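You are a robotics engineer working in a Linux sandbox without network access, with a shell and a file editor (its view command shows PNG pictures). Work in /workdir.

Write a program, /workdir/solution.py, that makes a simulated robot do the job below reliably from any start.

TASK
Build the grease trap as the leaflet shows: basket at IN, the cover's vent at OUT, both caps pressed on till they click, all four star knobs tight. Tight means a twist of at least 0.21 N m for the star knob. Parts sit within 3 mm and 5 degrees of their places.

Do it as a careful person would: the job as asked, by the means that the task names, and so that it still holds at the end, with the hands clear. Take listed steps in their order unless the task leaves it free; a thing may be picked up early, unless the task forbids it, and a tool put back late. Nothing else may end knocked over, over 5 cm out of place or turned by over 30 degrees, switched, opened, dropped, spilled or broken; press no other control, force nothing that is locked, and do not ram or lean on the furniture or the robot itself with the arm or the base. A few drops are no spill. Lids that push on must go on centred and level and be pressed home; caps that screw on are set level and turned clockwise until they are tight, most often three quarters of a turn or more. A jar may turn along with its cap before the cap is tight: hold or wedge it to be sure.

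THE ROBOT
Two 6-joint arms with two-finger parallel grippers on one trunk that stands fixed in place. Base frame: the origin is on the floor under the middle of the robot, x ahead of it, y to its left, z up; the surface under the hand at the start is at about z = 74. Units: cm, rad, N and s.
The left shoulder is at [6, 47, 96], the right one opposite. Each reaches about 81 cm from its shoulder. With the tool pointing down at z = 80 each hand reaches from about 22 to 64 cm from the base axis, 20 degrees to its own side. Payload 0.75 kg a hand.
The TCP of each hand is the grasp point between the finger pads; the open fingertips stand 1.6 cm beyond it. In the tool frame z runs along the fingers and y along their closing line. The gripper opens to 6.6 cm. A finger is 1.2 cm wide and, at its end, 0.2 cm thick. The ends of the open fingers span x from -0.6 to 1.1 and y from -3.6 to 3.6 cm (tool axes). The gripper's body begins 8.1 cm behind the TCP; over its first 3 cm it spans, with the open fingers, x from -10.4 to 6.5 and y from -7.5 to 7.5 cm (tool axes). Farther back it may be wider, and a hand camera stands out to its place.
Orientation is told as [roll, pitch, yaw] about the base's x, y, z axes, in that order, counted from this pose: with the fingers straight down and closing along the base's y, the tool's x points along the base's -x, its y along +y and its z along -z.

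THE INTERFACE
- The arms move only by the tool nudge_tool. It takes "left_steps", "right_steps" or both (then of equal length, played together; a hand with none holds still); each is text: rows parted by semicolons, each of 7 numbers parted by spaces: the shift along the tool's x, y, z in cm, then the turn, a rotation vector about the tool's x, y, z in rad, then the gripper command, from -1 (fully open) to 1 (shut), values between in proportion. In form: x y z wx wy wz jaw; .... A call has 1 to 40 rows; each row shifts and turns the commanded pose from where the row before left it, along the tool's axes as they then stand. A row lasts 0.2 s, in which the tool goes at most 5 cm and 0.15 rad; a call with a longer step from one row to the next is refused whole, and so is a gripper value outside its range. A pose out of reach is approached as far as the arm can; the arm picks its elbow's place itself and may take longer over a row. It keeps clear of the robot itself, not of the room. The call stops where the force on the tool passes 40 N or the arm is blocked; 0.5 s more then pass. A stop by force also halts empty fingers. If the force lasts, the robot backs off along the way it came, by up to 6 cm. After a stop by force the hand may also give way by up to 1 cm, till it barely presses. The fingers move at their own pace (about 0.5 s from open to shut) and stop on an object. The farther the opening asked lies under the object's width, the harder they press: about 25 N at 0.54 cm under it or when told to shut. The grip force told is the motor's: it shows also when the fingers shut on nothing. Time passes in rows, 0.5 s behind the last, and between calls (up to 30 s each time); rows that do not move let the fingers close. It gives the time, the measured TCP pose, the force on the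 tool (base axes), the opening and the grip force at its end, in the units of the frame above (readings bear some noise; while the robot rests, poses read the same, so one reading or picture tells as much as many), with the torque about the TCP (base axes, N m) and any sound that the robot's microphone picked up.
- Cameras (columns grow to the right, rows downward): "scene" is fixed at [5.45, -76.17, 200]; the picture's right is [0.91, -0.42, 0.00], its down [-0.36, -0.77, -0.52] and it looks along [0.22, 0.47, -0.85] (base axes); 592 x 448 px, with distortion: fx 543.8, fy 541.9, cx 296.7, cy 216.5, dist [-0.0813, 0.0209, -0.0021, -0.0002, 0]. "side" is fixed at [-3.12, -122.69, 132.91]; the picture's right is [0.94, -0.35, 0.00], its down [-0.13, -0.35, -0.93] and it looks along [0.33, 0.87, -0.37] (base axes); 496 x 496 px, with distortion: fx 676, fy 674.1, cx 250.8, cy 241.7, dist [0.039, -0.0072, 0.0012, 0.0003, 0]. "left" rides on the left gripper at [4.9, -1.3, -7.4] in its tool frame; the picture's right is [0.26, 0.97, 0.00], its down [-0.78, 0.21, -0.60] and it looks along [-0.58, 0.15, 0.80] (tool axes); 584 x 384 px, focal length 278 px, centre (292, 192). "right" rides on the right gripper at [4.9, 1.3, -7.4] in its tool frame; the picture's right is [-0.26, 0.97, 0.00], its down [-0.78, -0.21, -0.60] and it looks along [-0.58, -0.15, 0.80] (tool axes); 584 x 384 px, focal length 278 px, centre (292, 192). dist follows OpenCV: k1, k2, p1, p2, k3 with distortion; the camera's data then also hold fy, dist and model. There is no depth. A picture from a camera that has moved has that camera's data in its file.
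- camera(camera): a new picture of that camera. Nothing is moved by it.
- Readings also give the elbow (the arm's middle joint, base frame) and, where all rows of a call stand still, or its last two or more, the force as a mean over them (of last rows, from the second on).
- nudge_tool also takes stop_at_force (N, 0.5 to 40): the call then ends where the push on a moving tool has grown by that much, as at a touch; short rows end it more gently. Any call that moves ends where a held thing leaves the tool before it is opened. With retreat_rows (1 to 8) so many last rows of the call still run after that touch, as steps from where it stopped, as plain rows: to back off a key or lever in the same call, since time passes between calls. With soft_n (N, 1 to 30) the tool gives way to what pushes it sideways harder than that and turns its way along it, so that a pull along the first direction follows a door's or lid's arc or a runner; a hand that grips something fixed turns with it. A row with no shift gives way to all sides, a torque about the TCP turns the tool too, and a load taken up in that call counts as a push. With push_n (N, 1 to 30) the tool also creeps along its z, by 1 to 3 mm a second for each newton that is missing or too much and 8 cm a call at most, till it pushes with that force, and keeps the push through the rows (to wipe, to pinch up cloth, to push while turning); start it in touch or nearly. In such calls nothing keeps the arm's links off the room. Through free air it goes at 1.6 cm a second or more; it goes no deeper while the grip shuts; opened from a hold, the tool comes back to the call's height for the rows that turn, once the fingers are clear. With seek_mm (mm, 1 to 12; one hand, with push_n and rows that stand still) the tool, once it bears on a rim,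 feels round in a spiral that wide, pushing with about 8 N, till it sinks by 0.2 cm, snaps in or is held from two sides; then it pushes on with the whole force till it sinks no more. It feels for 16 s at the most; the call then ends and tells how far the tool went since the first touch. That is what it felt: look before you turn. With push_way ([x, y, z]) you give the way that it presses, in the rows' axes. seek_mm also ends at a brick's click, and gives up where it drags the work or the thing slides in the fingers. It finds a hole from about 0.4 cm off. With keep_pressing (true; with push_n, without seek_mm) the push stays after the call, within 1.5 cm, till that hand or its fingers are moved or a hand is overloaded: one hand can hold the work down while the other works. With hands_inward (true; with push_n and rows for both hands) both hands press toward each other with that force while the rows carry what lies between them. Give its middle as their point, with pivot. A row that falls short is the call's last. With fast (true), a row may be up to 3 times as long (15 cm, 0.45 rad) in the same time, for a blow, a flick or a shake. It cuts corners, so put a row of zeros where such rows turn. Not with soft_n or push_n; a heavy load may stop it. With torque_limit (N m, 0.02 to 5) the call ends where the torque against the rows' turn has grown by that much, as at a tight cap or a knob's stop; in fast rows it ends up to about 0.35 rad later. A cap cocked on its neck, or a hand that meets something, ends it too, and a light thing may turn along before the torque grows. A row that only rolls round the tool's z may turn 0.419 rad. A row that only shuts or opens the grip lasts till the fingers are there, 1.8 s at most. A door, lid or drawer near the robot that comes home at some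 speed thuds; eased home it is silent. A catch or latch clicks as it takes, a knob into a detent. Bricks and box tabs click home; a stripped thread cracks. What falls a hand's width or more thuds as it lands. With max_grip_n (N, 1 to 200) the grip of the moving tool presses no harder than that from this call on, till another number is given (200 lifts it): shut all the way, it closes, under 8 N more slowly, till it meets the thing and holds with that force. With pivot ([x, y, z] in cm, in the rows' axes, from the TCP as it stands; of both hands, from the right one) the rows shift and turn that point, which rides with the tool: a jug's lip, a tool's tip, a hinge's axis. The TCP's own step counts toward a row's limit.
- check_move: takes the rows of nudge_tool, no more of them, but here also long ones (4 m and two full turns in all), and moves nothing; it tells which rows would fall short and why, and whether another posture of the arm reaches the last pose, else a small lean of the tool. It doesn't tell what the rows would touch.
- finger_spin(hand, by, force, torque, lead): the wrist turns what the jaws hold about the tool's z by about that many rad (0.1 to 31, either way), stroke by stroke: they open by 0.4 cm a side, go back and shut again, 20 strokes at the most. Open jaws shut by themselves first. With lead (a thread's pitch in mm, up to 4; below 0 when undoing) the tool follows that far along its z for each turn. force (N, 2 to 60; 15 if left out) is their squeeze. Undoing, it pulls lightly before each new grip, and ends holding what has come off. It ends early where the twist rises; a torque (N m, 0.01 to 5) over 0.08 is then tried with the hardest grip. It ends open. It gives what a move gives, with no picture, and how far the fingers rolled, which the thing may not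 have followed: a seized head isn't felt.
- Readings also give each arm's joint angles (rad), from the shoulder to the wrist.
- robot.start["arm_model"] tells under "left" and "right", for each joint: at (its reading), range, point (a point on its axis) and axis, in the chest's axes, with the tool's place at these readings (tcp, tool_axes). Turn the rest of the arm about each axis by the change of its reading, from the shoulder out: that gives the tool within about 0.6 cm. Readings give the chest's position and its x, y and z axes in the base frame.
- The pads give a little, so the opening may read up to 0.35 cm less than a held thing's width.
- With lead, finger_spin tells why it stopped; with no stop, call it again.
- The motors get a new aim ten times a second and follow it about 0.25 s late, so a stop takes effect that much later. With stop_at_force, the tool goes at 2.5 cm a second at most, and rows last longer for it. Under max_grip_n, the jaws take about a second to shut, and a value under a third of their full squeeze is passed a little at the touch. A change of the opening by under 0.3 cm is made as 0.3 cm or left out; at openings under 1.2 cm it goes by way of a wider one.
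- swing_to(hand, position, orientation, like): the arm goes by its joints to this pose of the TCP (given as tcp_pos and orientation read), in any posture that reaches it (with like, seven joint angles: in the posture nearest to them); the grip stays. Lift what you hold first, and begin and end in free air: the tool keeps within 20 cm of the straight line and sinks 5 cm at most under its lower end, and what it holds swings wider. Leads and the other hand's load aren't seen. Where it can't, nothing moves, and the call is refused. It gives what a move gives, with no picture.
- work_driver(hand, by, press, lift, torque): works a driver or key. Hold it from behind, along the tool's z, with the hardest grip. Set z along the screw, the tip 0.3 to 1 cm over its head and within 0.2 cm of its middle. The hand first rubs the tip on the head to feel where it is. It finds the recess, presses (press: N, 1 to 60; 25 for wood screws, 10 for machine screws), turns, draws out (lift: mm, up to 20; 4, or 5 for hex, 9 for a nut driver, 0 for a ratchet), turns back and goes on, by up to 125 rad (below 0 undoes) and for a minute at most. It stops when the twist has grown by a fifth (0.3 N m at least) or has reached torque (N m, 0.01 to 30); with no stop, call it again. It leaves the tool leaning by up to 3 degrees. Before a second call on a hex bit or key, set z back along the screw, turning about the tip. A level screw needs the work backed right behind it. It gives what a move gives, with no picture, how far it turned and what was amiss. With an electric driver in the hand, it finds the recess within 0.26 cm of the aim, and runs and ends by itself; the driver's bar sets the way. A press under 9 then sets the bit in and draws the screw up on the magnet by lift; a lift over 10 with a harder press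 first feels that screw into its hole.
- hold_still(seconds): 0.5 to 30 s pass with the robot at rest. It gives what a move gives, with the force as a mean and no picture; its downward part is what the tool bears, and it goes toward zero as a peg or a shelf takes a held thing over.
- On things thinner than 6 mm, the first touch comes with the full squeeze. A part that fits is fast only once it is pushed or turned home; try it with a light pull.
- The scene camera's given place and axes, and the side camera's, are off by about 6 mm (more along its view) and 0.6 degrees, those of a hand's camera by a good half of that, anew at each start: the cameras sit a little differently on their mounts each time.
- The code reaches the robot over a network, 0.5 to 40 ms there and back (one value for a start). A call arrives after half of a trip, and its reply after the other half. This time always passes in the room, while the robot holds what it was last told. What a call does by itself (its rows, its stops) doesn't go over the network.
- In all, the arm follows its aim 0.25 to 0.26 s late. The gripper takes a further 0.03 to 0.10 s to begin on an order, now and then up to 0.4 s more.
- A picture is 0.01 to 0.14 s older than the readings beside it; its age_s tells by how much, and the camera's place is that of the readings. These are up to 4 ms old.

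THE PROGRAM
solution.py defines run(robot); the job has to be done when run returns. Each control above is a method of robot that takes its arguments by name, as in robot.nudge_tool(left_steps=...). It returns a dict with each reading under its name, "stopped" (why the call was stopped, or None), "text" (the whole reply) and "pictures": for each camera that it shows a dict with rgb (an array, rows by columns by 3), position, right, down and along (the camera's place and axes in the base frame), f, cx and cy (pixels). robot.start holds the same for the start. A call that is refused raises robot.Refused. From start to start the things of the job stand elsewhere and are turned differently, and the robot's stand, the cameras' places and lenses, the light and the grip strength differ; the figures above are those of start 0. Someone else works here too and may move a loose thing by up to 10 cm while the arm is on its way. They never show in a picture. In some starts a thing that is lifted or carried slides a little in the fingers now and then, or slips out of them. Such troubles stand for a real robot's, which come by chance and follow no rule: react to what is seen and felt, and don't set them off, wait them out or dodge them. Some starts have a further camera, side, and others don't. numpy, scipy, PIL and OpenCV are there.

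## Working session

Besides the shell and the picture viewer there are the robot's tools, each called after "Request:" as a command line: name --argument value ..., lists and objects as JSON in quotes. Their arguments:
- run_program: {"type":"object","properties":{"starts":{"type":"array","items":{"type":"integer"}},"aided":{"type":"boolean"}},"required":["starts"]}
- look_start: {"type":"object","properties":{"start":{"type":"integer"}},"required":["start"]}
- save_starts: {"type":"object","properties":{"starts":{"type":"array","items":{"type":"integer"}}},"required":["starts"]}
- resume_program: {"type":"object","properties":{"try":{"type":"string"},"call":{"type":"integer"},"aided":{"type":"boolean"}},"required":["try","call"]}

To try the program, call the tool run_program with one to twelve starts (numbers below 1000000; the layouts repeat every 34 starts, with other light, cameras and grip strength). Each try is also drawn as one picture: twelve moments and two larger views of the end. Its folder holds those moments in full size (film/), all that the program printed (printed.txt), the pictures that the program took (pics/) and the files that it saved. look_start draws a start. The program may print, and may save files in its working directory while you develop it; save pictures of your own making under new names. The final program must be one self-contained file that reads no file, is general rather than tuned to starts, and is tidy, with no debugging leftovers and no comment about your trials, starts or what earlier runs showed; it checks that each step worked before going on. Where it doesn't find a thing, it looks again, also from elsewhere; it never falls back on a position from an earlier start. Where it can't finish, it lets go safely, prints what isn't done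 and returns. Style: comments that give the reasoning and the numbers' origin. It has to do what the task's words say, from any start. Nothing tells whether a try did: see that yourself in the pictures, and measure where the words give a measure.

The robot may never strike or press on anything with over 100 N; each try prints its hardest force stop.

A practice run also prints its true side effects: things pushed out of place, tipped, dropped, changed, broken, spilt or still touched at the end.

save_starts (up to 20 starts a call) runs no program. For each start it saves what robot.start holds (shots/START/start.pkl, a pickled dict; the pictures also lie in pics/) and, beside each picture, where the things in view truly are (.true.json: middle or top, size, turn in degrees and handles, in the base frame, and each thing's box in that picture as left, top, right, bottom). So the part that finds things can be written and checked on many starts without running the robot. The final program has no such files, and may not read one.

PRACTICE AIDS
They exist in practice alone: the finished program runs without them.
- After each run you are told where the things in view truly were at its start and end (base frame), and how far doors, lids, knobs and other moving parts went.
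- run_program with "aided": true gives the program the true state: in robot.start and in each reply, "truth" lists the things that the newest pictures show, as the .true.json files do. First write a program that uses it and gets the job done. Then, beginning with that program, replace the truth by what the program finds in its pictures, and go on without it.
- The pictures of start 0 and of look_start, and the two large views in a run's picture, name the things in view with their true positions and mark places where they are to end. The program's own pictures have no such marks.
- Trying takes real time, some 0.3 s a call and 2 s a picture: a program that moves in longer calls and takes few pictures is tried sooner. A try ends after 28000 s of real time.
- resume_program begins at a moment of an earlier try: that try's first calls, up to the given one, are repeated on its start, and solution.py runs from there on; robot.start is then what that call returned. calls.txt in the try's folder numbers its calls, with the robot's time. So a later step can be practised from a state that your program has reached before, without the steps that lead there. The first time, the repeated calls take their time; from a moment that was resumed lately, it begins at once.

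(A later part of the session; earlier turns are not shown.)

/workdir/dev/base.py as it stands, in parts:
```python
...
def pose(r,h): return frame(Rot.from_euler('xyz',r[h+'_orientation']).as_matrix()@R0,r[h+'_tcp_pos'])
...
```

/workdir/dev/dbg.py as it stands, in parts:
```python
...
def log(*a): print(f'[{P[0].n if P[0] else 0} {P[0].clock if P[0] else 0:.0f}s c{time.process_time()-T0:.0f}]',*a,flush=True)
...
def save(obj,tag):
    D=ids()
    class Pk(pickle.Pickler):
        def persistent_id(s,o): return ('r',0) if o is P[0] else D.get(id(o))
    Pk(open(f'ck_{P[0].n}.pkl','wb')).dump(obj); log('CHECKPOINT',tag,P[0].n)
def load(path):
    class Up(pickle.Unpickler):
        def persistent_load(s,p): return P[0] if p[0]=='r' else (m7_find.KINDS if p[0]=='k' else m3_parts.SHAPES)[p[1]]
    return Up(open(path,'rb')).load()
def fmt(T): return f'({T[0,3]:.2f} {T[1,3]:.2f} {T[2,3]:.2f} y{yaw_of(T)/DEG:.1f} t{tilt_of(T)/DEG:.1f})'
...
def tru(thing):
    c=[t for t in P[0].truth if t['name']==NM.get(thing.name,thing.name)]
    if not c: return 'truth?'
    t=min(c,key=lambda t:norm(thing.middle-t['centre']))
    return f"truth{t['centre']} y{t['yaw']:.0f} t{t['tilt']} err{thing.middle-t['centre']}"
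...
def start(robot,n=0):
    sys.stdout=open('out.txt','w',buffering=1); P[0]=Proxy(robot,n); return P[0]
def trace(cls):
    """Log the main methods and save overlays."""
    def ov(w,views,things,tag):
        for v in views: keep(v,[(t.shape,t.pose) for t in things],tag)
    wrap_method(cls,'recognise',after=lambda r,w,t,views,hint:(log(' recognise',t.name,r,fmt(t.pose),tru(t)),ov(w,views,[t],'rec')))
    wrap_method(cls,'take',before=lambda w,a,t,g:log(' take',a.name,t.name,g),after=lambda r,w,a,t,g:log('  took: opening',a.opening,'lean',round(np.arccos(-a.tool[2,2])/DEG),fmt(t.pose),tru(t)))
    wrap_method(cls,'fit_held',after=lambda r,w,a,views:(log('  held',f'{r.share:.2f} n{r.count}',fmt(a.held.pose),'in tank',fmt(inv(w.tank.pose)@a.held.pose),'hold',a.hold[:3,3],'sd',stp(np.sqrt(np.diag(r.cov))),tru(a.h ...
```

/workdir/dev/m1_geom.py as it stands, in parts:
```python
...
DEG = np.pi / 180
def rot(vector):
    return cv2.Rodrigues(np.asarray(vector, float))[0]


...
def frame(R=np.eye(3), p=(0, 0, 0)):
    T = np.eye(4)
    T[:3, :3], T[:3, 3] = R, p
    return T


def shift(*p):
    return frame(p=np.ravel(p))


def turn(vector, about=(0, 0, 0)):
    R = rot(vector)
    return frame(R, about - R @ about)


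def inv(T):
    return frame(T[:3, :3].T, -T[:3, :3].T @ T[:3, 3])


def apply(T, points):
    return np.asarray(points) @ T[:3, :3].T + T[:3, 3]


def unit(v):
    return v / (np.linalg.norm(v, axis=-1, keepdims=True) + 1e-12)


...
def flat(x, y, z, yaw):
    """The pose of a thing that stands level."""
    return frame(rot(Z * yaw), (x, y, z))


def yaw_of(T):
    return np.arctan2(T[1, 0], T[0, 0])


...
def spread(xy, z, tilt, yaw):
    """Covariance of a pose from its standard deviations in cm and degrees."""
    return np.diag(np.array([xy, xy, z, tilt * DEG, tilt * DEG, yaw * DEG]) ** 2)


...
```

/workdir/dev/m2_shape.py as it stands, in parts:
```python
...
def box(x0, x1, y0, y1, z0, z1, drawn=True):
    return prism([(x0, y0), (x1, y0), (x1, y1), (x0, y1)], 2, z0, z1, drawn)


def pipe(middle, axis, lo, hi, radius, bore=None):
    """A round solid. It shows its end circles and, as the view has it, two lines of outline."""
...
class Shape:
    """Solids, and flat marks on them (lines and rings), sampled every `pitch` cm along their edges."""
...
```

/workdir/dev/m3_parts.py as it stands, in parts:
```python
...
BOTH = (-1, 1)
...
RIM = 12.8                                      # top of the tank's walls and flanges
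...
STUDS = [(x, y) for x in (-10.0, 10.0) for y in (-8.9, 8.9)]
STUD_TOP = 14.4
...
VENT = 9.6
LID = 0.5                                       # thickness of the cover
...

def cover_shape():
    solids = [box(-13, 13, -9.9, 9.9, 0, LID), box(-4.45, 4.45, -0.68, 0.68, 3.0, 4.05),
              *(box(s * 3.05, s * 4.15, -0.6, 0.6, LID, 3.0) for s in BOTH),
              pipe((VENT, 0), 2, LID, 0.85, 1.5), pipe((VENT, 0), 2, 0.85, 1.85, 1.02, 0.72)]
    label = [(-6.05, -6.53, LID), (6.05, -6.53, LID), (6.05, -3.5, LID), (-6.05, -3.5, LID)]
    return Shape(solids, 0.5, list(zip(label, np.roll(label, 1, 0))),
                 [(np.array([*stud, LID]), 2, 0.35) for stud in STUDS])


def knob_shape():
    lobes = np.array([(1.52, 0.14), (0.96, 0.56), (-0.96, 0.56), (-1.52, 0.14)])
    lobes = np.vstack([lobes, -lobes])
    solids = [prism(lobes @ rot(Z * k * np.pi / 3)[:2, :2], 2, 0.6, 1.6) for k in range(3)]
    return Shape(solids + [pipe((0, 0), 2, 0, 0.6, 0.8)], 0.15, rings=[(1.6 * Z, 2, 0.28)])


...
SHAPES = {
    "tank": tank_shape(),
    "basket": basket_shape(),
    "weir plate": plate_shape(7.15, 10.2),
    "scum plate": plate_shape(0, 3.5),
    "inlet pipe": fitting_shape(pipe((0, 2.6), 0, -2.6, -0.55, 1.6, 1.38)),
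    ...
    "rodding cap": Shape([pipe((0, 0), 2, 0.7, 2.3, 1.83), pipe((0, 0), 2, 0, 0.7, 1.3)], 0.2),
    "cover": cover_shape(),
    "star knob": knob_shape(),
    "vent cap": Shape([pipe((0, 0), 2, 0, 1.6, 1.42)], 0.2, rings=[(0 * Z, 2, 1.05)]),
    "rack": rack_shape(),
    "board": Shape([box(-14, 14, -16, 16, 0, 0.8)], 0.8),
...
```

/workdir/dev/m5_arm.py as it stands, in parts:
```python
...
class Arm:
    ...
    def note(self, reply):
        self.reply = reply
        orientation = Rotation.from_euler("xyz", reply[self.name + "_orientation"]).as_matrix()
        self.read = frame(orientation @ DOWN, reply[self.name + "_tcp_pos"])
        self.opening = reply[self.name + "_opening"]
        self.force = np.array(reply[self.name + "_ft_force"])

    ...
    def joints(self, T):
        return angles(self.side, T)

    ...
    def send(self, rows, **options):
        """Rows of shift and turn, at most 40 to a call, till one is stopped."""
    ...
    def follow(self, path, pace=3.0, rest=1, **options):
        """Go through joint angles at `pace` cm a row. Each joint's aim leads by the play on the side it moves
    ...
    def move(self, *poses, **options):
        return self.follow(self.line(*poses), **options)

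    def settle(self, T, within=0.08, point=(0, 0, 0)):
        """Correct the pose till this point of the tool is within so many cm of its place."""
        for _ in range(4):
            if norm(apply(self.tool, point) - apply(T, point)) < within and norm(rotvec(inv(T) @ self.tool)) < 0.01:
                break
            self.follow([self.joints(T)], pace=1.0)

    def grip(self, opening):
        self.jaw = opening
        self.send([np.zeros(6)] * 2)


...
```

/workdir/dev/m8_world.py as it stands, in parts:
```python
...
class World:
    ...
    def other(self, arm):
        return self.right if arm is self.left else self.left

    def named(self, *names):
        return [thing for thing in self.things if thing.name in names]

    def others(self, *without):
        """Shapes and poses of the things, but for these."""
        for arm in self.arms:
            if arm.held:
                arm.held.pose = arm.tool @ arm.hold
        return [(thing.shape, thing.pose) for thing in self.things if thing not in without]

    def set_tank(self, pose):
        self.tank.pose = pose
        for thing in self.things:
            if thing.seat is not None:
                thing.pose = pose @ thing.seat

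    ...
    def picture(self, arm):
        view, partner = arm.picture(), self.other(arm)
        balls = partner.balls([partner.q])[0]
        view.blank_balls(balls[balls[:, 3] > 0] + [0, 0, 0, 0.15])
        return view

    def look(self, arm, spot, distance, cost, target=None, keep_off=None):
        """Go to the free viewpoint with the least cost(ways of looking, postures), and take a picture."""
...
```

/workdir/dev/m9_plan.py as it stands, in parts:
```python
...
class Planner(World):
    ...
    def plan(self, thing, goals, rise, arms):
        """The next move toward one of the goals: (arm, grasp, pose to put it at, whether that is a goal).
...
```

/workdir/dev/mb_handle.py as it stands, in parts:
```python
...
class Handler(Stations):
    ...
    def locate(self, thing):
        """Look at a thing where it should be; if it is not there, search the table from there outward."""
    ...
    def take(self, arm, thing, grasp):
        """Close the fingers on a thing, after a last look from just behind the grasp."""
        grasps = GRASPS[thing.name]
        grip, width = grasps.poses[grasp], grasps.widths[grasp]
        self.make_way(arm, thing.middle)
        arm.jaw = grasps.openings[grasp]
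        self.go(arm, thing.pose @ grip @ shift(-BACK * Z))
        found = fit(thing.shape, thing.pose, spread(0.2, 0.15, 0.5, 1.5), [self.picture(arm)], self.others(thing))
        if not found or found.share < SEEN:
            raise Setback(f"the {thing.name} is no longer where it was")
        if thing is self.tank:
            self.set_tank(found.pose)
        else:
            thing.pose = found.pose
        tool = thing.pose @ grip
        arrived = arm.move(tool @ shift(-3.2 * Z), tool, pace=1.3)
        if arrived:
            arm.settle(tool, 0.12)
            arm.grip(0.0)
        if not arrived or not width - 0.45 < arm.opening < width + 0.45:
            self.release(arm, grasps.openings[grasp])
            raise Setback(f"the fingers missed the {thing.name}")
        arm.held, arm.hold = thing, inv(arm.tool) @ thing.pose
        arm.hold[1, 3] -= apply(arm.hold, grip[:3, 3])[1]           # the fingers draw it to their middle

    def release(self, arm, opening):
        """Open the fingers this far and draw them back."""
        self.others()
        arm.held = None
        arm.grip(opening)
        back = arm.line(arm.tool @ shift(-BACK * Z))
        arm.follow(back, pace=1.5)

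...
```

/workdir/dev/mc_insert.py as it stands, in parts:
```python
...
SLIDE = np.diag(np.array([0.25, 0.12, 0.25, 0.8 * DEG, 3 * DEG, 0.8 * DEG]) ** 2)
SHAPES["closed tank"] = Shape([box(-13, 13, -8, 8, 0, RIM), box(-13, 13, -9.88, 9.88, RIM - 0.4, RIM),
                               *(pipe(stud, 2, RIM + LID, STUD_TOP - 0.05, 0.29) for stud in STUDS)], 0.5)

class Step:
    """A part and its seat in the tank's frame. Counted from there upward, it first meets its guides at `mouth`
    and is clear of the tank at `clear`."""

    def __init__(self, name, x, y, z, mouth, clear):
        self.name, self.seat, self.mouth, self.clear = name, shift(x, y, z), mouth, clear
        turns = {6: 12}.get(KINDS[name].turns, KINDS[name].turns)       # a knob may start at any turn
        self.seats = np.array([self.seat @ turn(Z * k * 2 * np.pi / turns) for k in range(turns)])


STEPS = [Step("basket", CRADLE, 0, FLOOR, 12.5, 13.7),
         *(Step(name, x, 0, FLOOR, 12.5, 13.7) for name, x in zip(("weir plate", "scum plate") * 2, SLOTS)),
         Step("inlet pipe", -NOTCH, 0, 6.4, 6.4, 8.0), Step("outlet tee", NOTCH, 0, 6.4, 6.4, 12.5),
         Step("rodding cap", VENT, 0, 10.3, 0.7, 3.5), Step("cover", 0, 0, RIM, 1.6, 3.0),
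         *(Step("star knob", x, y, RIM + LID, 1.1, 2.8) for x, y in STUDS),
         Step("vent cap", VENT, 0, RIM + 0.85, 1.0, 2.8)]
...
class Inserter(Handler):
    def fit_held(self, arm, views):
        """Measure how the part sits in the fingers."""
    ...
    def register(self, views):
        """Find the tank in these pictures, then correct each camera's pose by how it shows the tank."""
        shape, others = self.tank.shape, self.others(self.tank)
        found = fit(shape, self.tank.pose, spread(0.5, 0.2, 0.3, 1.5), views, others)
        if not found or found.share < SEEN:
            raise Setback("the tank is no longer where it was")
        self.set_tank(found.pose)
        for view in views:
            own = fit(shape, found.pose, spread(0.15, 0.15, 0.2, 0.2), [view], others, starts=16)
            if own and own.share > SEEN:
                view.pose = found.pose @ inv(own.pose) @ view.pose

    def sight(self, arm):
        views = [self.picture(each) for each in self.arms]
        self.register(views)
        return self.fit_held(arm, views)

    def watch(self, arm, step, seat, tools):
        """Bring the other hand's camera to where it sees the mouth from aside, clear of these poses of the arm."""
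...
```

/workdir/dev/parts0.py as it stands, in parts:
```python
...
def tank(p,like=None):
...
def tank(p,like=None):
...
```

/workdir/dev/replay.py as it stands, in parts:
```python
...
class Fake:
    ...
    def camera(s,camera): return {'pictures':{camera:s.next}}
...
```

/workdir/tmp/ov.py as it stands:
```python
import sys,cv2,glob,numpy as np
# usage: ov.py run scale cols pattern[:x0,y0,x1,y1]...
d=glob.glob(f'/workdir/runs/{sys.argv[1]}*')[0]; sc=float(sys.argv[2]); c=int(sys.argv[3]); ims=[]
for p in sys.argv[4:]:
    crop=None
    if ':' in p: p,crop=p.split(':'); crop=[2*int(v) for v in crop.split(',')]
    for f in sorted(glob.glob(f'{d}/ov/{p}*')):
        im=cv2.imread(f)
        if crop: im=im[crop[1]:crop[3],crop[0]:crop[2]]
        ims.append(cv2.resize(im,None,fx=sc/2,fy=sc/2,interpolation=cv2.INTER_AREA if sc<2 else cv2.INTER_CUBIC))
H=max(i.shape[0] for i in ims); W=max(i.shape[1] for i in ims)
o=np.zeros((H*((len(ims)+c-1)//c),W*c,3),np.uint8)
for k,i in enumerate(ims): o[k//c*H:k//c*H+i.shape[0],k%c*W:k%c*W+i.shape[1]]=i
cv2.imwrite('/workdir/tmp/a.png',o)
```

```bash
cd /workdir; tail -n 40 runs/017*/out.txt
```

```text
[105 262s c0] 0 0 (0.03 0.02 14.72 y-0.0 t0.2) (-0.06 -0.05 14.35 y-0.1 t0.1) (-0.03 0.11 13.52 y-0.2 t0.2) [ 0.3  0.2 -0.3] truth[35.7, 7.7, 89.8] y-89 t0 err[ 0.51  0.27 -0.13] truth[35.6, 7.9, 81.2] y-89 t0 err[0.51 0.04 0.09]
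[112 272s c0] 0.15 0 (0.16 -0.04 14.92 y-0.5 t0.2) (0.23 -0.03 14.32 y0.3 t0.3) (0.31 0.09 14.22 y0.1 t0.8) [-0.1 -1.1 12.3] truth[35.6, 7.4, 90.5] y-89 t0 err[ 0.59  0.26 -0.14] truth[35.6, 7.9, 81.2] y-89 t0 err[0.51 0.04 0.09]
[121 284s c0] -0.15 0 (-0.22 -0.06 15.00 y-0.5 t0.2) (-0.18 -0.00 14.38 y0.3 t0.3) (-0.13 0.11 13.58 y0.1 t0.1) [ 0.7 -0.2  0. ] truth[35.7, 7.8, 89.8] y-89 t0 err[ 0.52  0.27 -0.07] truth[35.6, 7.9, 81.2] y-89 t0 err[0.51 0.04 0.09]
[130 295s c0] 0 0.15 (0.02 0.32 14.91 y-0.1 t0.4) (0.09 0.06 14.34 y-0.1 t0.2) (0.16 0.11 14.22 y0.1 t0.4) [-2.   0.9 11.2] truth[35.7, 7.6, 90.5] y-89 t0 err[ 0.51  0.2  -0.13] truth[35.6, 7.9, 81.2] y-89 t0 err[0.51 0.04 0.09]
[139 307s c0] 0 -0.15 (0.03 -0.18 15.02 y-0.1 t0.2) (-0.05 -0.23 14.34 y0.3 t0.2) (0.13 -0.05 14.23 y0.0 t0.6) [-1.7  1.7 10.1] truth[35.5, 7.6, 90.5] y-89 t0 err[ 0.55  0.23 -0.13] truth[35.6, 7.9, 81.2] y-89 t0 err[0.51 0.04 0.09]
[148 319s c0] 0.3 0 (0.29 0.05 14.78 y0.1 t0.1) (0.29 -0.11 14.24 y-0.6 t0.1) (0.43 0.03 14.21 y-0.3 t0.5) [-0.4 -1.2  6.3] truth[35.6, 7.3, 90.5] y-89 t0 err[ 0.53  0.22 -0.14] truth[35.6, 7.9, 81.2] y-89 t0 err[0.51 0.04 0.09]
[157 330s c0] -0.3 0 (-0.17 -0.06 14.69 y-0.1 t0.1) (-0.28 -0.13 14.25 y-0.1 t0.1) (-0.14 0.08 13.66 y-0.0 t0.2) [-0.3 -0.8  0.4] truth[35.6, 7.9, 89.9] y-89 t0 err[ 0.59  0.19 -0.09] truth[35.6, 7.9, 81.2] y-89 t0 err[0.51 0.04 0.09]
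[166 342s c0] 0 0.3 (0.12 0.30 14.84 y0.2 t0.2) (0.10 0.18 14.24 y-0.5 t0.2) (0.17 0.32 14.20 y-0.3 t0.6) [-2.   1.5 10.4] truth[35.9, 7.6, 90.5] y-89 t0 err[ 0.53  0.19 -0.15] truth[35.6, 8.0, 81.2] y-89 t0 err[ 0.51 -0.06  0.09]
[175 354s c0] 0 -0.3 (0.02 -0.33 14.93 y0.2 t0.2) (0.03 -0.28 14.33 y-0.4 t0.2) (0.05 -0.09 14.22 y-0.3 t0.9) [ 0.6 -0.9 10.9] truth[35.4, 7.7, 90.5] y-90 t0 err[ 0.59  0.2  -0.14] truth[35.6, 8.0, 81.2] y-89 t0 err[ 0.51 -0.06  0.09]
[176 356s c1] {'stopped': None, 'text': "clock: 356.5\nleft_tcp_pos: [35.54, 8.36, 93.02]\nleft_orientation: [-0.028, 0.023, -1.471]\nleft_ft_force: [-0.2, 1.4, -5.2]\nleft_torque: [-0.06, -0.05, -0.05]\nleft_opening: 1.57\nleft_gripper_force: 29.1\nleft_joint angles: [0.913, 0.515, 0.0, 1.264, 0.012, 1.398, -0.562]\nleft_elbow: [18.19, 31.2, 119.19]\nright_tcp_pos: [20.54, 6.95, 103.84]\nright_orientation: [0.487, -0.354, -0.51]\nright_ft_force: [-0.4, -0.1, 0.1]\nright_torque: [-0.01, -0.01, -0.01]\nright_opening: 6.59\nright_gripper_force: 0.1\nright_joint angles: [1.477, 0.475, 0.0, 1.082, -0.511, 1.272, 1.97]\nright_elbow: [7.81, -28.1, 120.01]\nleft joints allow a turn about the tool's z of: [2.443, -3.491]\nchest position: [0.0, 0.01, 96.01]\nchest axes: [[1.0, 0.0, 0.0], [0.0, 1.0, 0.0], [0.0, 0.0, 1.0]]", 'clock': 356.5, 'left_tcp_pos': [35.54, 8.36, 93.02], 'left_orientation': [-0.028, 0.023, -1.471], 'left_ft_force': [-0.2, 1.4, -5.2], 'left_torque': [-0.06, -0.05, -0.05], 'left_opening': 1.57, 'left_gripper_force': 29.1, 'left_joint angles': [0.913, 0.515, 0.0, 1.264, 0.012, 1.398, -0.562], 'left_elbow': [18.19, 31.2, 119.19], 'right_tcp_pos': [20.54, 6.95, 103.84], 'right_orientation': [0.487, -0.354, -0.51], 'right_ft_force': [-0.4, -0.1, 0.1], 'right_torque': [-0.01, -0.01, -0.01], 'right_opening':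 6.59, 'right_gripper_force': 0.1, 'right_joint angles': [1.477, 0.475, 0.0, 1.082, -0.511, 1.272, 1.97], 'right_elbow': [7.81, -28.1, 120.01], "left joints allow a turn about the tool's z of": [2.443, -3.491], 'chest position': [0.0, 0.01, 96.01], 'chest axes': [[1.0, 0.0, 0.0], [0.0, 1.0, 0.0], [0.0, 0.0, 1.0]]}
```

```bash
cd /workdir
cat > solution.py <<'E'
import os
os.environ['OMP_NUM_THREADS']=os.environ['OPENBLAS_NUM_THREADS']='1'
import sys; sys.path.insert(0,'/workdir/dev')
from mc_insert import *
from dbg import *
cv2.setNumThreads(1)
trace(Inserter)
def short(r): return ' | '.join(l for l in r['text'].split('\n') if not l.startswith(('right_','chest','left_elbow','left_joint','left joints','right joints')))
def run(robot):
    robot=start(robot,97)
    try:
        w=load('/workdir/runs/016_start16/ck_97.pkl'); arm=w.left; step=STEPS[8]
        w.set_tank(flat(36.11,8.15,74.12,-89.6*DEG))
        def tool(h,dx=0,dy=0): return w.tank.pose@shift(dx,dy,h)@step.seat@inv(arm.hold)
        def now(): return fmt(inv(w.tank.pose)@arm.tool@arm.hold)
        arm.move(tool(2.1,0.3,0.25),pace=1); arm.settle(tool(2.1,0.3,0.25),0.05)
        arm.move(tool(1.3,0.3,0.25),pace=0.3); log(now(),arm.force)
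        arm.send([np.zeros(6)]*3,push_n=6,seek_mm=6); arm.lag[:]=0
        log(now(),short(arm.reply))
        robot.camera(camera='right'); w.others(); log(tru(arm.held),tru(w.tank))
        T=arm.tool; arm.move(shift(0,0,86.9-arm.held.pose[2,3]-0.1)@T,pace=0.5); log(now(),arm.force)
        cover=arm.held; w.release(arm,3.0); cover.seat=step.seat; w.set_tank(w.tank.pose)
        robot.camera(camera='right'); log(tru(cover),tru(w.tank))
        w.go(w.right,PARKED)
        knob=w.named('star knob')[2]; w.locate(knob)
        step=[s for s in STEPS if s.name=='star knob'][0]
        arm,g,goal,final=w.plan(knob,w.tank.pose@step.seats,step.clear,w.arms)
        w.take(arm,knob,g)
        arm.move(shift(3*Z)@arm.tool,pace=1.5)
        w.fit_held(arm,[w.picture(arm)])
        seat=inv(w.tank.pose)@goal
        tool=lambda h:w.tank.pose@shift(h*Z)@seat@inv(arm.hold)
        w.go(arm,tool(step.clear))
        w.watch(arm,step,seat,np.array([tool(step.clear),tool(0)]))
        w.sight(arm)
        arm.move(tool(step.mouth+0.5),pace=1); arm.settle(tool(step.mouth+0.5))
        w.sight(arm)
        w.seat=seat
        save(w,'knob above')
    except Exception: log(traceback.format_exc())
E
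```

```text
(no output)
```

Request:
resume_program --try "016_start16" --call 97 --aided true

```text
start 16: the program ran to its end; ended at 305 s after 28 calls; force stops 0; side effects: gt knob3 is still touched; picture: runs/018_start16/film.png
truly, at the start (base frame, cm): grease trap tank middle [44.8, 5.1, 81.2], turned -86.0 degrees; strainer basket middle [59.9, -35.8, 80.7], turned -142.0 degrees; weir plate middle [52.5, -13.4, 80.9], turned -90.0 degrees; scum plate middle [52.5, -20.6, 80.9], turned -90.0 degrees; weir plate middle [52.5, -17.0, 80.9], turned -90.0 degrees; scum plate middle [52.5, -24.2, 80.9], turned -90.0 degrees; inlet pipe middle [36.0, -15.9, 79.2], turned -90.0 degrees; outlet tee middle [28.8, -35.4, 76.8], turned 92.0 degrees; grease trap cover middle [50.5, 40.0, 76.8], turned -90.0 degrees; rodding cap middle [32.5, 35.5, 75.9], turned -180.0 degrees; star knob middle [36.3, 59.4, 74.8], turned -79.0 degrees; star knob middle [29.7, 58.6, 74.8], turned 66.0 degrees; star knob middle [36.6, 47.5, 75.6], turned 176.0 degrees; star knob middle [29.3, 44.1, 75.6], turned -38.0 degrees; vent cap middle [31.5, 28.4, 75.6], turned 179.0 degrees; lid board middle [45.0, 40.0, 74.4], turned -90.0 degrees
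truly, at the end (base frame, cm): grease trap tank middle [35.7, 7.8, 81.2], turned -89.0 degrees; strainer basket middle [59.9, -35.8, 80.7], turned -142.0 degrees; weir plate middle [52.5, -13.4, 80.9], turned -90.0 degrees; scum plate middle [52.5, -20.6, 80.9], turned -90.0 degrees; weir plate middle [52.5, -17.0, 80.9], turned -90.0 degrees; scum plate middle [52.5, -24.2, 80.9], turned -90.0 degrees; inlet pipe middle [36.0, -15.9, 79.2], turned -90.0 degrees; outlet tee middle [28.8, -35.4, 76.8], turned 92.0 degrees; grease trap cover middle [35.8, 7.7, 89.0], turned -89.0 degrees; rodding cap middle [32.5, 35.5, 75.9], turned 180.0 degrees; star knob middle [36.3, 59.4, 74.8], turned -79.0 degrees; star knob middle [29.7, 58.6, 74.8], turned 66.0 degrees; star knob middle [36.6, 47.5, 75.6], turned 176.0 degrees; star knob middle [26.5, 18.0, 90.3], turned -60.0 degrees; vent cap middle [31.5, 28.4, 75.6], turned 179.0 degrees; lid board middle [45.0, 40.0, 74.4], turned -90.0 degrees
```

```bash
cd /workdir; tail -n 40 runs/018*/out.txt; ls runs/018*/ov
```

```text
[103 261s c0] (0.35 0.32 14.29 y-0.1 t0.6) [ 1.7 -1.7  0.3]
[104 266s c0]    STOP nudge_tool stopped in row 3 (left hand): it sank and bears again, or is held from two sides; the commanded pose is now the measured one
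[104 266s c0] (0.22 0.25 12.81 y-0.4 t0.8) clock: 266.0 | left_tcp_pos: [35.99, 8.29, 90.66] | left_orientation: [-0.021, 0.005, -1.482] | left_ft_force: [-1.4, 1.2, 0.1] | left_mean force: [1.56, -1.41, 4.24] | left_torque: [-0.06, -0.2, 0.05] | left_opening: 1.57 | left_gripper_force: 29.2 | the left tool went since the first touch: [-0.1, 0.15, -1.42] | stopped in row 3 (left hand): it sank and bears again, or is held from two sides; the commanded pose is now the measured one
[105 266s c0] truth[35.8, 7.7, 89.0] y-89 t0 err[ 0.54  0.25 -0.04] truth[35.7, 7.8, 81.2] y-89 t0 err[0.41 0.35 0.09]
[106 268s c0] (0.22 0.25 12.82 y-0.4 t0.8) [-2.7  2.4  6.4]
[109 271s c0] truth[35.8, 7.7, 89.0] y-89 t0 err[ 0.31  0.45 -0.05] truth[35.7, 7.8, 81.2] y-89 t0 err[0.41 0.35 0.09]
[114 284s c2]  recognise star knob True (29.71 44.23 74.62 y22.1 t0.0) truth[29.3, 44.1, 75.6] y-38 t0 err[ 0.41  0.13 -0.18]
[114 284s c3]  take left star knob 45
[122 299s c4]   took: opening 2.7 lean 8 (29.62 44.24 74.90 y22.2 t0.0) truth[29.3, 44.1, 75.6] y-38 t0 err[0.32 0.14 0.1 ]
[124 301s c4]   held 0.50 n146 (29.63 44.31 78.08 y22.9 t0.3) in tank (-36.20 -6.22 3.96 y112.5 t0.3) hold [-0.32  0.04  1.89] sd (0.03 0.02 0.05 | 0.8 0.8 0.4) truth[29.3, 44.2, 78.9] y-37 t0 err[ 0.33  0.1  -0.02] | tank (36.11 8.15 74.12 y-89.6 t0.0) truth[35.7, 7.8, 81.2] y-89 t0 err[0.41 0.35 0.09]
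[125 305s c4] Traceback (most recent call last):
  File "solution.py", line 34, in run
    w.watch(arm,step,seat,np.array([tool(step.clear),tool(0)]))
    ~~~~~~~^^^^^^^^^^^^^^^^^^^^^^^^^^^^^^^^^^^^^^^^^^^^^^^^^^^^
  File "/workdir/dev/mc_insert.py", line 79, in watch
    return self.look(self.other(arm), spot, distance, cost, self.tank, balls)
           ~~~~~~~~~^^^^^^^^^^^^^^^^^^^^^^^^^^^^^^^^^^^^^^^^^^^^^^^^^^^^^^^^^
  File "/workdir/dev/m8_world.py", line 130, in look
    raise Setback(f"the {arm.name} hand has no place to look from")
m8_world.Setback: the right hand has no place to look from

0114_000_rec.jpg
0114_001_rec.jpg
0124_002_held.jpg
```

```bash
cd /workdir; python3 - <<'E'
s=open('dev/mc_insert.py').read()
a=s.index('    def sight')
s=s[:a]+'''    def sight(self, arm, watched):
        views = [self.picture(each) for each in (self.arms if watched else [arm])]
        self.register(views)
        return self.fit_held(arm, views)

    def watch(self, arm, step, seat, tools):
        """Bring the other hand's camera to where it sees the mouth from aside, clear of these poses of the arm."""
        spot = apply(self.tank.pose @ seat, step.mouth * Z)
        own = unit((spot - (tools[0] @ arm.mount)[:3, 3]) * [1, 1, 0])
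        balls = arm.balls(arm.joints(tools)).reshape(-1, 4)

        def cost(ways, _):
            lean = np.arccos(-ways[:, 2])
            return 1.5 * np.abs(lean - 0.85) + 0.5 * np.abs(unit(ways * [1, 1, 0]) @ own)

        for extra in (0, 6, 12):
            try:
                return self.look(self.other(arm), spot, min(18 + SHAPES[step.name].radius, 30) + extra, cost,
                                 self.tank, balls)
            except Setback:
                pass
'''
s=s.replace('''        shape, others = self.tank.shape, self.others(self.tank)
''','''        covers = [cover for cover in self.named("cover") if cover.seat is not None]
        shape, others = self.tank.shape, self.others(self.tank, *covers)
        if covers:
            shape = Shape(SHAPES["closed tank"].solids + [s for s in moved_solids(covers[0].shape, covers[0].seat)], 0.4)
''')
open('dev/mc_insert.py','w').write(s)
s=open('dev/mb_handle.py').read()
s=s.replace("spread(0.2, 0.15, 0.5, 1.5), [self.picture(arm)]","spread(0.2, 0.06, 0.5, 1.5), [self.picture(arm)]")
open('dev/mb_handle.py','w').write(s)
# a cover at any height, so that the closed tank can be one shape
s=open('dev/m3_parts.py').read()
a=s.index('def cover_shape'); b=s.index('def knob_shape')
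s=s[:a]+'''def cover_shape(z=0.0, beneath=()):
    top = z + LID
    solids = [box(-13, 13, -9.9, 9.9, z, top), box(-4.45, 4.45, -0.68, 0.68, z + 3.0, z + 4.05),
              *(box(s * 3.05, s * 4.15, -0.6, 0.6, top, z + 3.0) for s in BOTH),
              pipe((VENT, 0), 2, top, z + 0.85, 1.5), pipe((VENT, 0), 2, z + 0.85, z + 1.85, 1.02, 0.72)]
    label = [(-6.05, -6.53, top), (6.05, -6.53, top), (6.05, -3.5, top), (-6.05, -3.5, top)]
    return Shape([*solids, *beneath], 0.5, list(zip(label, np.roll(label, 1, 0))),
                 [(np.array([*stud, top]), 2, 0.35) for stud in STUDS])


'''+s[b:]
s=s.replace('''    "cover": cover_shape(),
''','''    "cover": cover_shape(),
    "closed tank": cover_shape(RIM, [box(-13, 13, -8, 8, 0, RIM), box(-13, 13, -9.88, 9.88, RIM - 0.4, RIM),
                                     *(pipe(stud, 2, RIM, STUD_TOP - 0.05, 0.29) for stud in STUDS)]),
''')
open('dev/m3_parts.py','w').write(s)
s=open('dev/mc_insert.py').read()
a=s.index('SHAPES["closed tank"] = '); b=s.index('\n\nclass Step')
s=s[:a]+s[b:]
s=s.replace('''        shape, others = self.tank.shape, self.others(self.tank, *covers)
        if covers:
            shape = Shape(SHAPES["closed tank"].solids + [s for s in moved_solids(covers[0].shape, covers[0].seat)], 0.4)
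''','''        shape, others = SHAPES["closed tank" if covers else "tank"], self.others(self.tank, *covers)
''')
open('dev/mc_insert.py','w').write(s)
s=open('solution.py').read()
s=s.replace("        w.watch(arm,step,seat,np.array([tool(step.clear),tool(0)]))\n        w.sight(arm)\n","        wt=w.watch(arm,step,seat,np.array([tool(step.clear),tool(0)]))\n        w.sight(arm,wt)\n").replace("        w.sight(arm)\n","        w.sight(arm,wt)\n")
s=s.replace("        w.go(w.right,PARKED)\n","        w.go(w.right,PARKED); save(w,'cover on')\n")
open('solution.py','w').write(s)
E
```

```text
(no output)
```

Request:
resume_program --try "016_start16" --call 97 --aided true

```text
start 16: the program ran to its end; ended at 319 s after 38 calls; force stops 0; side effects: gt knob3 is still touched; picture: runs/019_start16/film.png
truly, at the start (base frame, cm): grease trap tank middle [44.8, 5.1, 81.2], turned -86.0 degrees; strainer basket middle [59.9, -35.8, 80.7], turned -142.0 degrees; weir plate middle [52.5, -13.4, 80.9], turned -90.0 degrees; scum plate middle [52.5, -20.6, 80.9], turned -90.0 degrees; weir plate middle [52.5, -17.0, 80.9], turned -90.0 degrees; scum plate middle [52.5, -24.2, 80.9], turned -90.0 degrees; inlet pipe middle [36.0, -15.9, 79.2], turned -90.0 degrees; outlet tee middle [28.8, -35.4, 76.8], turned 92.0 degrees; grease trap cover middle [50.5, 40.0, 76.8], turned -90.0 degrees; rodding cap middle [32.5, 35.5, 75.9], turned -180.0 degrees; star knob middle [36.3, 59.4, 74.8], turned -79.0 degrees; star knob middle [29.7, 58.6, 74.8], turned 66.0 degrees; star knob middle [36.6, 47.5, 75.6], turned 176.0 degrees; star knob middle [29.3, 44.1, 75.6], turned -38.0 degrees; vent cap middle [31.5, 28.4, 75.6], turned 179.0 degrees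; lid board middle [45.0, 40.0, 74.4], turned -90.0 degrees
truly, at the end (base frame, cm): grease trap tank middle [35.5, 7.9, 81.2], turned -89.0 degrees; strainer basket middle [59.9, -35.8, 80.7], turned -142.0 degrees; weir plate middle [52.5, -13.4, 80.9], turned -90.0 degrees; scum plate middle [52.5, -20.6, 80.9], turned -90.0 degrees; weir plate middle [52.5, -17.0, 80.9], turned -90.0 degrees; scum plate middle [52.5, -24.2, 80.9], turned -90.0 degrees; inlet pipe middle [36.0, -15.9, 79.2], turned -90.0 degrees; outlet tee middle [28.8, -35.4, 76.8], turned 92.0 degrees; grease trap cover middle [35.5, 8.0, 89.0], turned -89.0 degrees; rodding cap middle [32.5, 35.5, 75.9], turned 180.0 degrees; star knob middle [36.3, 59.4, 74.8], turned -79.0 degrees; star knob middle [29.7, 58.6, 74.8], turned 66.0 degrees; star knob middle [36.6, 47.5, 75.6], turned 176.0 degrees; star knob middle [26.4, 18.1, 89.6], turned -59.0 degrees; vent cap middle [31.5, 28.4, 75.6], turned 179.0 degrees; lid board middle [45.0, 40.0, 74.4], turned -90.0 degrees
```

```bash
cd /workdir; tail -n 8 runs/019*/out.txt; ls runs/019*/ov;  rm -f tmp/a.png; python3 tmp/ov.py 019 1.3 2 '*_00[3-6]_'
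```

```text
[110 280s c1] CHECKPOINT cover on 110
[114 286s c2]  recognise star knob True (29.72 44.21 74.58 y21.9 t0.0) truth[29.3, 44.1, 75.6] y-38 t0 err[ 0.42  0.11 -0.22]
[114 286s c3]  take left star knob 45
[121 299s c4]   took: opening 2.7 lean 7 (29.68 44.24 74.72 y22.2 t0.1) truth[29.3, 44.1, 75.6] y-38 t0 err[ 0.38  0.14 -0.08]
[123 301s c4]   held 0.52 n127 (29.73 44.17 77.96 y22.1 t0.3) in tank (-36.06 -6.13 3.84 y111.7 t0.3) hold [-0.07  0.03  2.07] sd (0.03 0.02 0.05 | 0.8 0.8 0.4) truth[29.4, 44.0, 78.8] y-38 t1 err[ 0.33  0.17 -0.04] | tank (36.11 8.15 74.12 y-89.6 t0.0) truth[35.5, 7.9, 81.2] y-89 t0 err[0.61 0.25 0.09]
[128 313s c6]   held 0.42 n199 (27.02 18.31 89.35 y0.0 t1.2) in tank (-10.31 -8.83 15.30 y89.5 t1.5) hold [-0.19  0.08  2.26] sd (0.02 0.02 0.03 | 0.8 0.7 0.4) truth[26.5, 18.1, 90.2] y-59 t1 err[ 0.52  0.19 -0.05] | tank (35.99 8.00 74.13 y-89.5 t0.3) truth[35.5, 7.9, 81.2] y-89 t0 err[0.47 0.13 0.1 ]
[135 319s c6]   held 0.44 n197 (27.03 18.23 88.63 y1.0 t1.3) in tank (-10.22 -8.86 14.62 y90.6 t1.4) hold [-0.22  0.14  2.31] sd (0.03 0.03 0.03 | 1.1 1.0 0.6) truth[26.4, 18.1, 89.6] y-59 t1 err[ 0.62  0.12 -0.17] | tank (36.05 8.01 74.12 y-89.6 t0.4) truth[35.5, 7.9, 81.2] y-89 t0 err[0.5  0.14 0.09]
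[135 319s c6] CHECKPOINT knob above 135
0114_000_rec.jpg
0114_001_rec.jpg
0123_002_held.jpg
0128_003_held.jpg
0128_004_held.jpg
0135_005_held.jpg
0135_006_held.jpg
```

View /workdir/tmp/a.png

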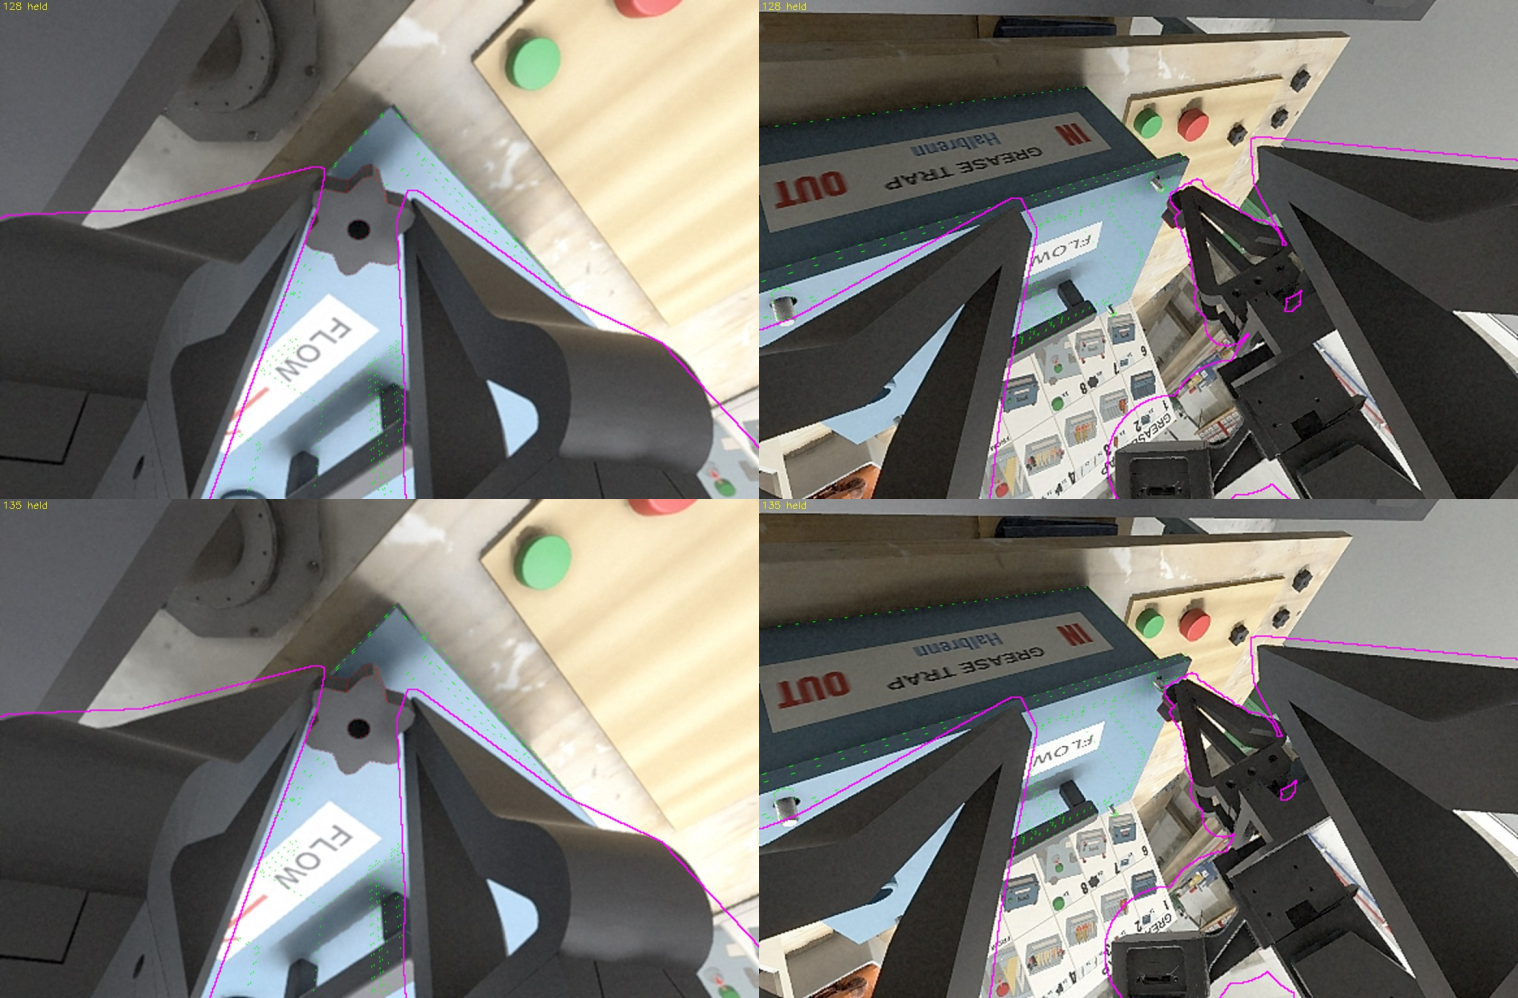

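```bash
cd /workdir; cat > solution.py <<'E'
import os
os.environ['OMP_NUM_THREADS']=os.environ['OPENBLAS_NUM_THREADS']='1'
import sys; sys.path.insert(0,'/workdir/dev')
from mc_insert import *
from dbg import *
cv2.setNumThreads(1)
trace(Inserter)
def short(r): return ' | '.join(l for l in r['text'].split('\n') if not l.startswith(('right_','chest','left_elbow','left joints','right joints')))
def run(robot):
    robot=start(robot,135)
    try:
        w=load('/workdir/runs/019_start16/ck_135.pkl'); arm=w.left; seat=w.seat; knob=arm.held
        tool=lambda h,a=0:w.tank.pose@shift(h*Z)@seat@turn(-a*Z)@inv(arm.hold)
        def now(cam=False):
            if cam: robot.camera(camera='right'); w.others()
            return fmt(inv(w.tank.pose)@arm.tool@arm.hold),arm.force,arm.reply['left_torque'],arm.opening,tru(knob) if cam else ''
        log(arm.q)
        arm.move(tool(1.6),pace=1); arm.settle(tool(1.6),0.05,arm.hold[:3,3]); log(*now(True))
        for h in (1.2,0.9,0.6,0.3):
            T=arm.tool
            arm.move(tool(h),pace=0.3); log(h,*now(True))
            if arm.force[2]>6: break
        z=(inv(w.tank.pose)@arm.tool@arm.hold)[2,3]-13.3
        for a in np.arange(0.25,2.1,0.25):
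            z=(inv(w.tank.pose)@arm.tool@arm.hold)[2,3]-13.3
            arm.move(tool(z-0.02,a),pace=1); log('turn',a,*now(True))
        save(w,'turned')
        r=robot.finger_spin(hand='left',by=12,force=15,torque=0.3,lead=1.0); arm.note(r); log(short(r)); log(*now(True))
    except Exception: log(traceback.format_exc())
E
```

```text
(no output)
```

Request:
resume_program --try "019_start16" --call 135 --aided true

```text
start 16: the program ran to its end; ended at 419 s after 30 calls; force stops 0; side effects: gt lid is still touched; gt knob3 is still touched; picture: runs/020_start16/film.png
truly, at the start (base frame, cm): grease trap tank middle [44.8, 5.1, 81.2], turned -86.0 degrees; strainer basket middle [59.9, -35.8, 80.7], turned -142.0 degrees; weir plate middle [52.5, -13.4, 80.9], turned -90.0 degrees; scum plate middle [52.5, -20.6, 80.9], turned -90.0 degrees; weir plate middle [52.5, -17.0, 80.9], turned -90.0 degrees; scum plate middle [52.5, -24.2, 80.9], turned -90.0 degrees; inlet pipe middle [36.0, -15.9, 79.2], turned -90.0 degrees; outlet tee middle [28.8, -35.4, 76.8], turned 92.0 degrees; grease trap cover middle [50.5, 40.0, 76.8], turned -90.0 degrees; rodding cap middle [32.5, 35.5, 75.9], turned -180.0 degrees; star knob middle [36.3, 59.4, 74.8], turned -79.0 degrees; star knob middle [29.7, 58.6, 74.8], turned 66.0 degrees; star knob middle [36.6, 47.5, 75.6], turned 176.0 degrees; star knob middle [29.3, 44.1, 75.6], turned -38.0 degrees; vent cap middle [31.5, 28.4, 75.6], turned 179.0 degrees; lid board middle [45.0, 40.0, 74.4], turned -90.0 degrees
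truly, at the end (base frame, cm): grease trap tank middle [35.2, 8.0, 81.2], turned -88.0 degrees; strainer basket middle [59.9, -35.8, 80.7], turned -142.0 degrees; weir plate middle [52.5, -13.4, 80.9], turned -90.0 degrees; scum plate middle [52.5, -20.6, 80.9], turned -90.0 degrees; weir plate middle [52.5, -17.0, 80.9], turned -90.0 degrees; scum plate middle [52.5, -24.2, 80.9], turned -90.0 degrees; inlet pipe middle [36.0, -15.9, 79.2], turned -90.0 degrees; outlet tee middle [28.8, -35.4, 76.8], turned 92.0 degrees; grease trap cover middle [35.2, 8.0, 89.0], turned -89.0 degrees; rodding cap middle [32.5, 35.5, 75.9], turned 180.0 degrees; star knob middle [36.3, 59.4, 74.8], turned -79.0 degrees; star knob middle [29.7, 58.6, 74.8], turned 66.0 degrees; star knob middle [36.6, 47.5, 75.6], turned 176.0 degrees; star knob middle [26.0, 17.7, 88.8], turned -82.0 degrees; vent cap middle [31.5, 28.4, 75.6], turned 179.0 degrees; lid board middle [45.0, 40.0, 74.4], turned -90.0 degrees
```

```bash
cd /workdir; tail -n 28 runs/020*/out.txt
```

```text
[135 0s c0] [ 0.95  0.2   1.84 -0.02  1.24 -0.07]
[141 324s c0] (-9.96 -8.79 14.96 y90.1 t0.5) [ 3.6 -4.8 -1.2] [0.02, 0.05, -0.02] 2.7 truth[26.4, 17.8, 89.9] y-60 t1 err[ 0.68  0.19 -0.12]
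[143 326s c0] 1.2 (-9.98 -8.93 14.42 y90.0 t0.1) [ 0.8 -0.9  2.1] [0.02, 0.0, 0.05] 2.7 truth[26.3, 17.9, 89.4] y-60 t1 err[ 0.66  0.1  -0.16]
[145 327s c0] 0.9 (-10.00 -8.93 14.28 y90.0 t0.1) [-0.3  0.   5.6] [0.07, 0.05, 0.06] 2.7 truth[26.3, 17.9, 89.2] y-60 t0 err[ 0.65  0.12 -0.1 ]
[147 329s c0] 0.6 (-9.97 -8.90 14.27 y90.0 t0.0) [-1.4  0.3 15.3] [0.15, 0.07, 0.07] 2.7 truth[26.3, 17.8, 89.2] y-60 t1 err[ 0.69  0.18 -0.11]
[149 331s c0] turn 0.25 (-9.97 -8.81 13.93 y75.9 t0.6) [ 5.  -5.5 -3.2] [-0.15, 0.08, 0.07] 2.7 truth[26.4, 17.8, 88.9] y-74 t0 err[ 0.67  0.19 -0.15]
[151 334s c0] turn 0.5 (-9.98 -8.83 13.93 y61.2 t0.1) [ 3.9 -4.1 -2.7] [-0.11, 0.05, 0.14] 2.7 truth[26.4, 17.9, 88.9] y-88 t0 err[ 0.66  0.09 -0.15]
[153 336s c0] turn 0.75 (-9.99 -8.85 13.95 y47.1 t0.3) [ 5.7 -6.2 -3.5] [-0.24, 0.03, 0.13] 2.7 truth[26.4, 17.9, 88.9] y-102 t0 err[ 0.64  0.1  -0.13]
[155 338s c0] turn 1.0 (-9.99 -8.88 13.94 y32.5 t0.1) [ 5.5 -6.5 -1.5] [0.05, -0.08, 0.08] 2.7 truth[26.3, 18.0, 88.9] y-117 t0 err[ 0.71 -0.   -0.14]
[157 341s c0] turn 1.25 (-9.96 -8.90 13.94 y18.6 t0.0) [ 5.6 -6.4 -1.9] [-0.13, 0.06, 0.12] 2.7 truth[26.3, 18.0, 88.9] y-131 t0 err[ 0.69 -0.02 -0.14]
[159 343s c0] turn 1.5 (-10.02 -9.00 13.93 y4.2 t0.1) [ 6.6 -6.5 -2. ] [-0.27, -0.1, 0.08] 2.7 truth[26.2, 18.0, 88.9] y-145 t0 err[ 0.69  0.03 -0.16]
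[161 346s c0] turn 1.75 (-10.00 -9.03 13.92 y-10.6 t0.1) [ 2.6 -6.2 -0.2] [0.02, 0.01, 0.09] 2.7 truth[26.2, 18.0, 88.9] y-160 t0 err[ 0.66  0.01 -0.17]
[163 348s c0] turn 2.0 (-9.98 -9.06 13.91 y-24.5 t0.2) [ 2.3 -5.9  0.6] [0.23, 0.18, 0.08] 2.7 truth[26.2, 18.0, 88.9] y-174 t0 err[ 0.63 -0.01 -0.17]
[163 348s c0] CHECKPOINT turned 163
[164 419s c0]    STOP finger_spin the grip shut on nothing
[164 419s c0] clock: 418.9 | left_tcp_pos: [25.98, 18.22, 89.18] | left_orientation: [-0.115, 0.035, 2.224] | left_ft_force: [0.6, 1.4, 3.2] | left_mean force: [-0.19, 0.5, 3.32] | left_torque: [-0.14, 0.02, -0.16] | left_opening: 3.08 | left_gripper_force: 13.7 | left_joint angles: [1.031, 0.112, 0.0, 2.028, -0.141, 0.984, -2.95] | fingers rolled: 4.014 | strokes: 4 | stopped: the grip shut on nothing
[165 419s c0] (-9.94 -9.56 12.70 y-87.7 t7.8) [0.6 1.4 3.2] [-0.14, 0.02, -0.16] 3.08 truth[26.0, 17.7, 88.8] y-82 t0 err[ 0.29  0.14 -1.29]
```

```bash
cd /workdir
cat > solution.py <<'E'
import os
os.environ['OMP_NUM_THREADS']=os.environ['OPENBLAS_NUM_THREADS']='1'
import sys; sys.path.insert(0,'/workdir/dev')
from mc_insert import *
from dbg import *
cv2.setNumThreads(1)
trace(Inserter)
def short(r): return ' | '.join(l for l in r['text'].split('\n') if not l.startswith(('right_','chest','left_elbow','left joints','right joints')))
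def run(robot):
    robot=start(robot,163)
    try:
        w=load('/workdir/runs/020_start16/ck_163.pkl'); arm=w.left; knob=arm.held
        def now(cam=False):
            if cam: robot.camera(camera='right'); w.others()
            return fmt(inv(w.tank.pose)@arm.tool@arm.hold),arm.q[5].round(2),arm.force,arm.reply['left_torque'],arm.opening,tru(knob) if cam else '',tru(w.tank) if cam else ''
        K=arm.tool@arm.hold; c=K[:3,3].copy(); c[2]=w.tank.pose[2,3]+13.45
        arm.grip(4.0)
        y0=yaw_of(arm.tool)
        def tool(a): return frame(rot(Z*(y0+np.pi-a))@DOWN,c+2.05*Z)
        arm.move(tool(0)); arm.hold=inv(tool(0))@flat(*c,yaw_of(K)); log(*now(True))
        span=5*np.pi/3; a0=-np.pi/3*round((arm.q[5]*arm.side+2.6)/(np.pi/3)); a=0
        for n in range(8):
            arm.follow(arm.joints(np.array([tool(x) for x in np.linspace(a,a0,40)[1:]])),pace=3.2); arm.settle(tool(a0))
            arm.grip(0); log('gripped',*now())
            ok=arm.follow(arm.joints(np.array([tool(x) for x in np.linspace(a0,a0+span,40)[1:]])),pace=3.2,torque_limit=0.15); log('turned',ok,*now(True))
            if not ok: break
            a=a0+span
            arm.grip(4.0)
        log(short(arm.reply))
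        save(w,'snug')
        for k in range(12):
            arm.send([np.r_[0,0,0,0,0,0.03],np.zeros(6),np.zeros(6)]); log(k,*now(True))
    except Exception: log(traceback.format_exc())
E
```

```text
(no output)
```

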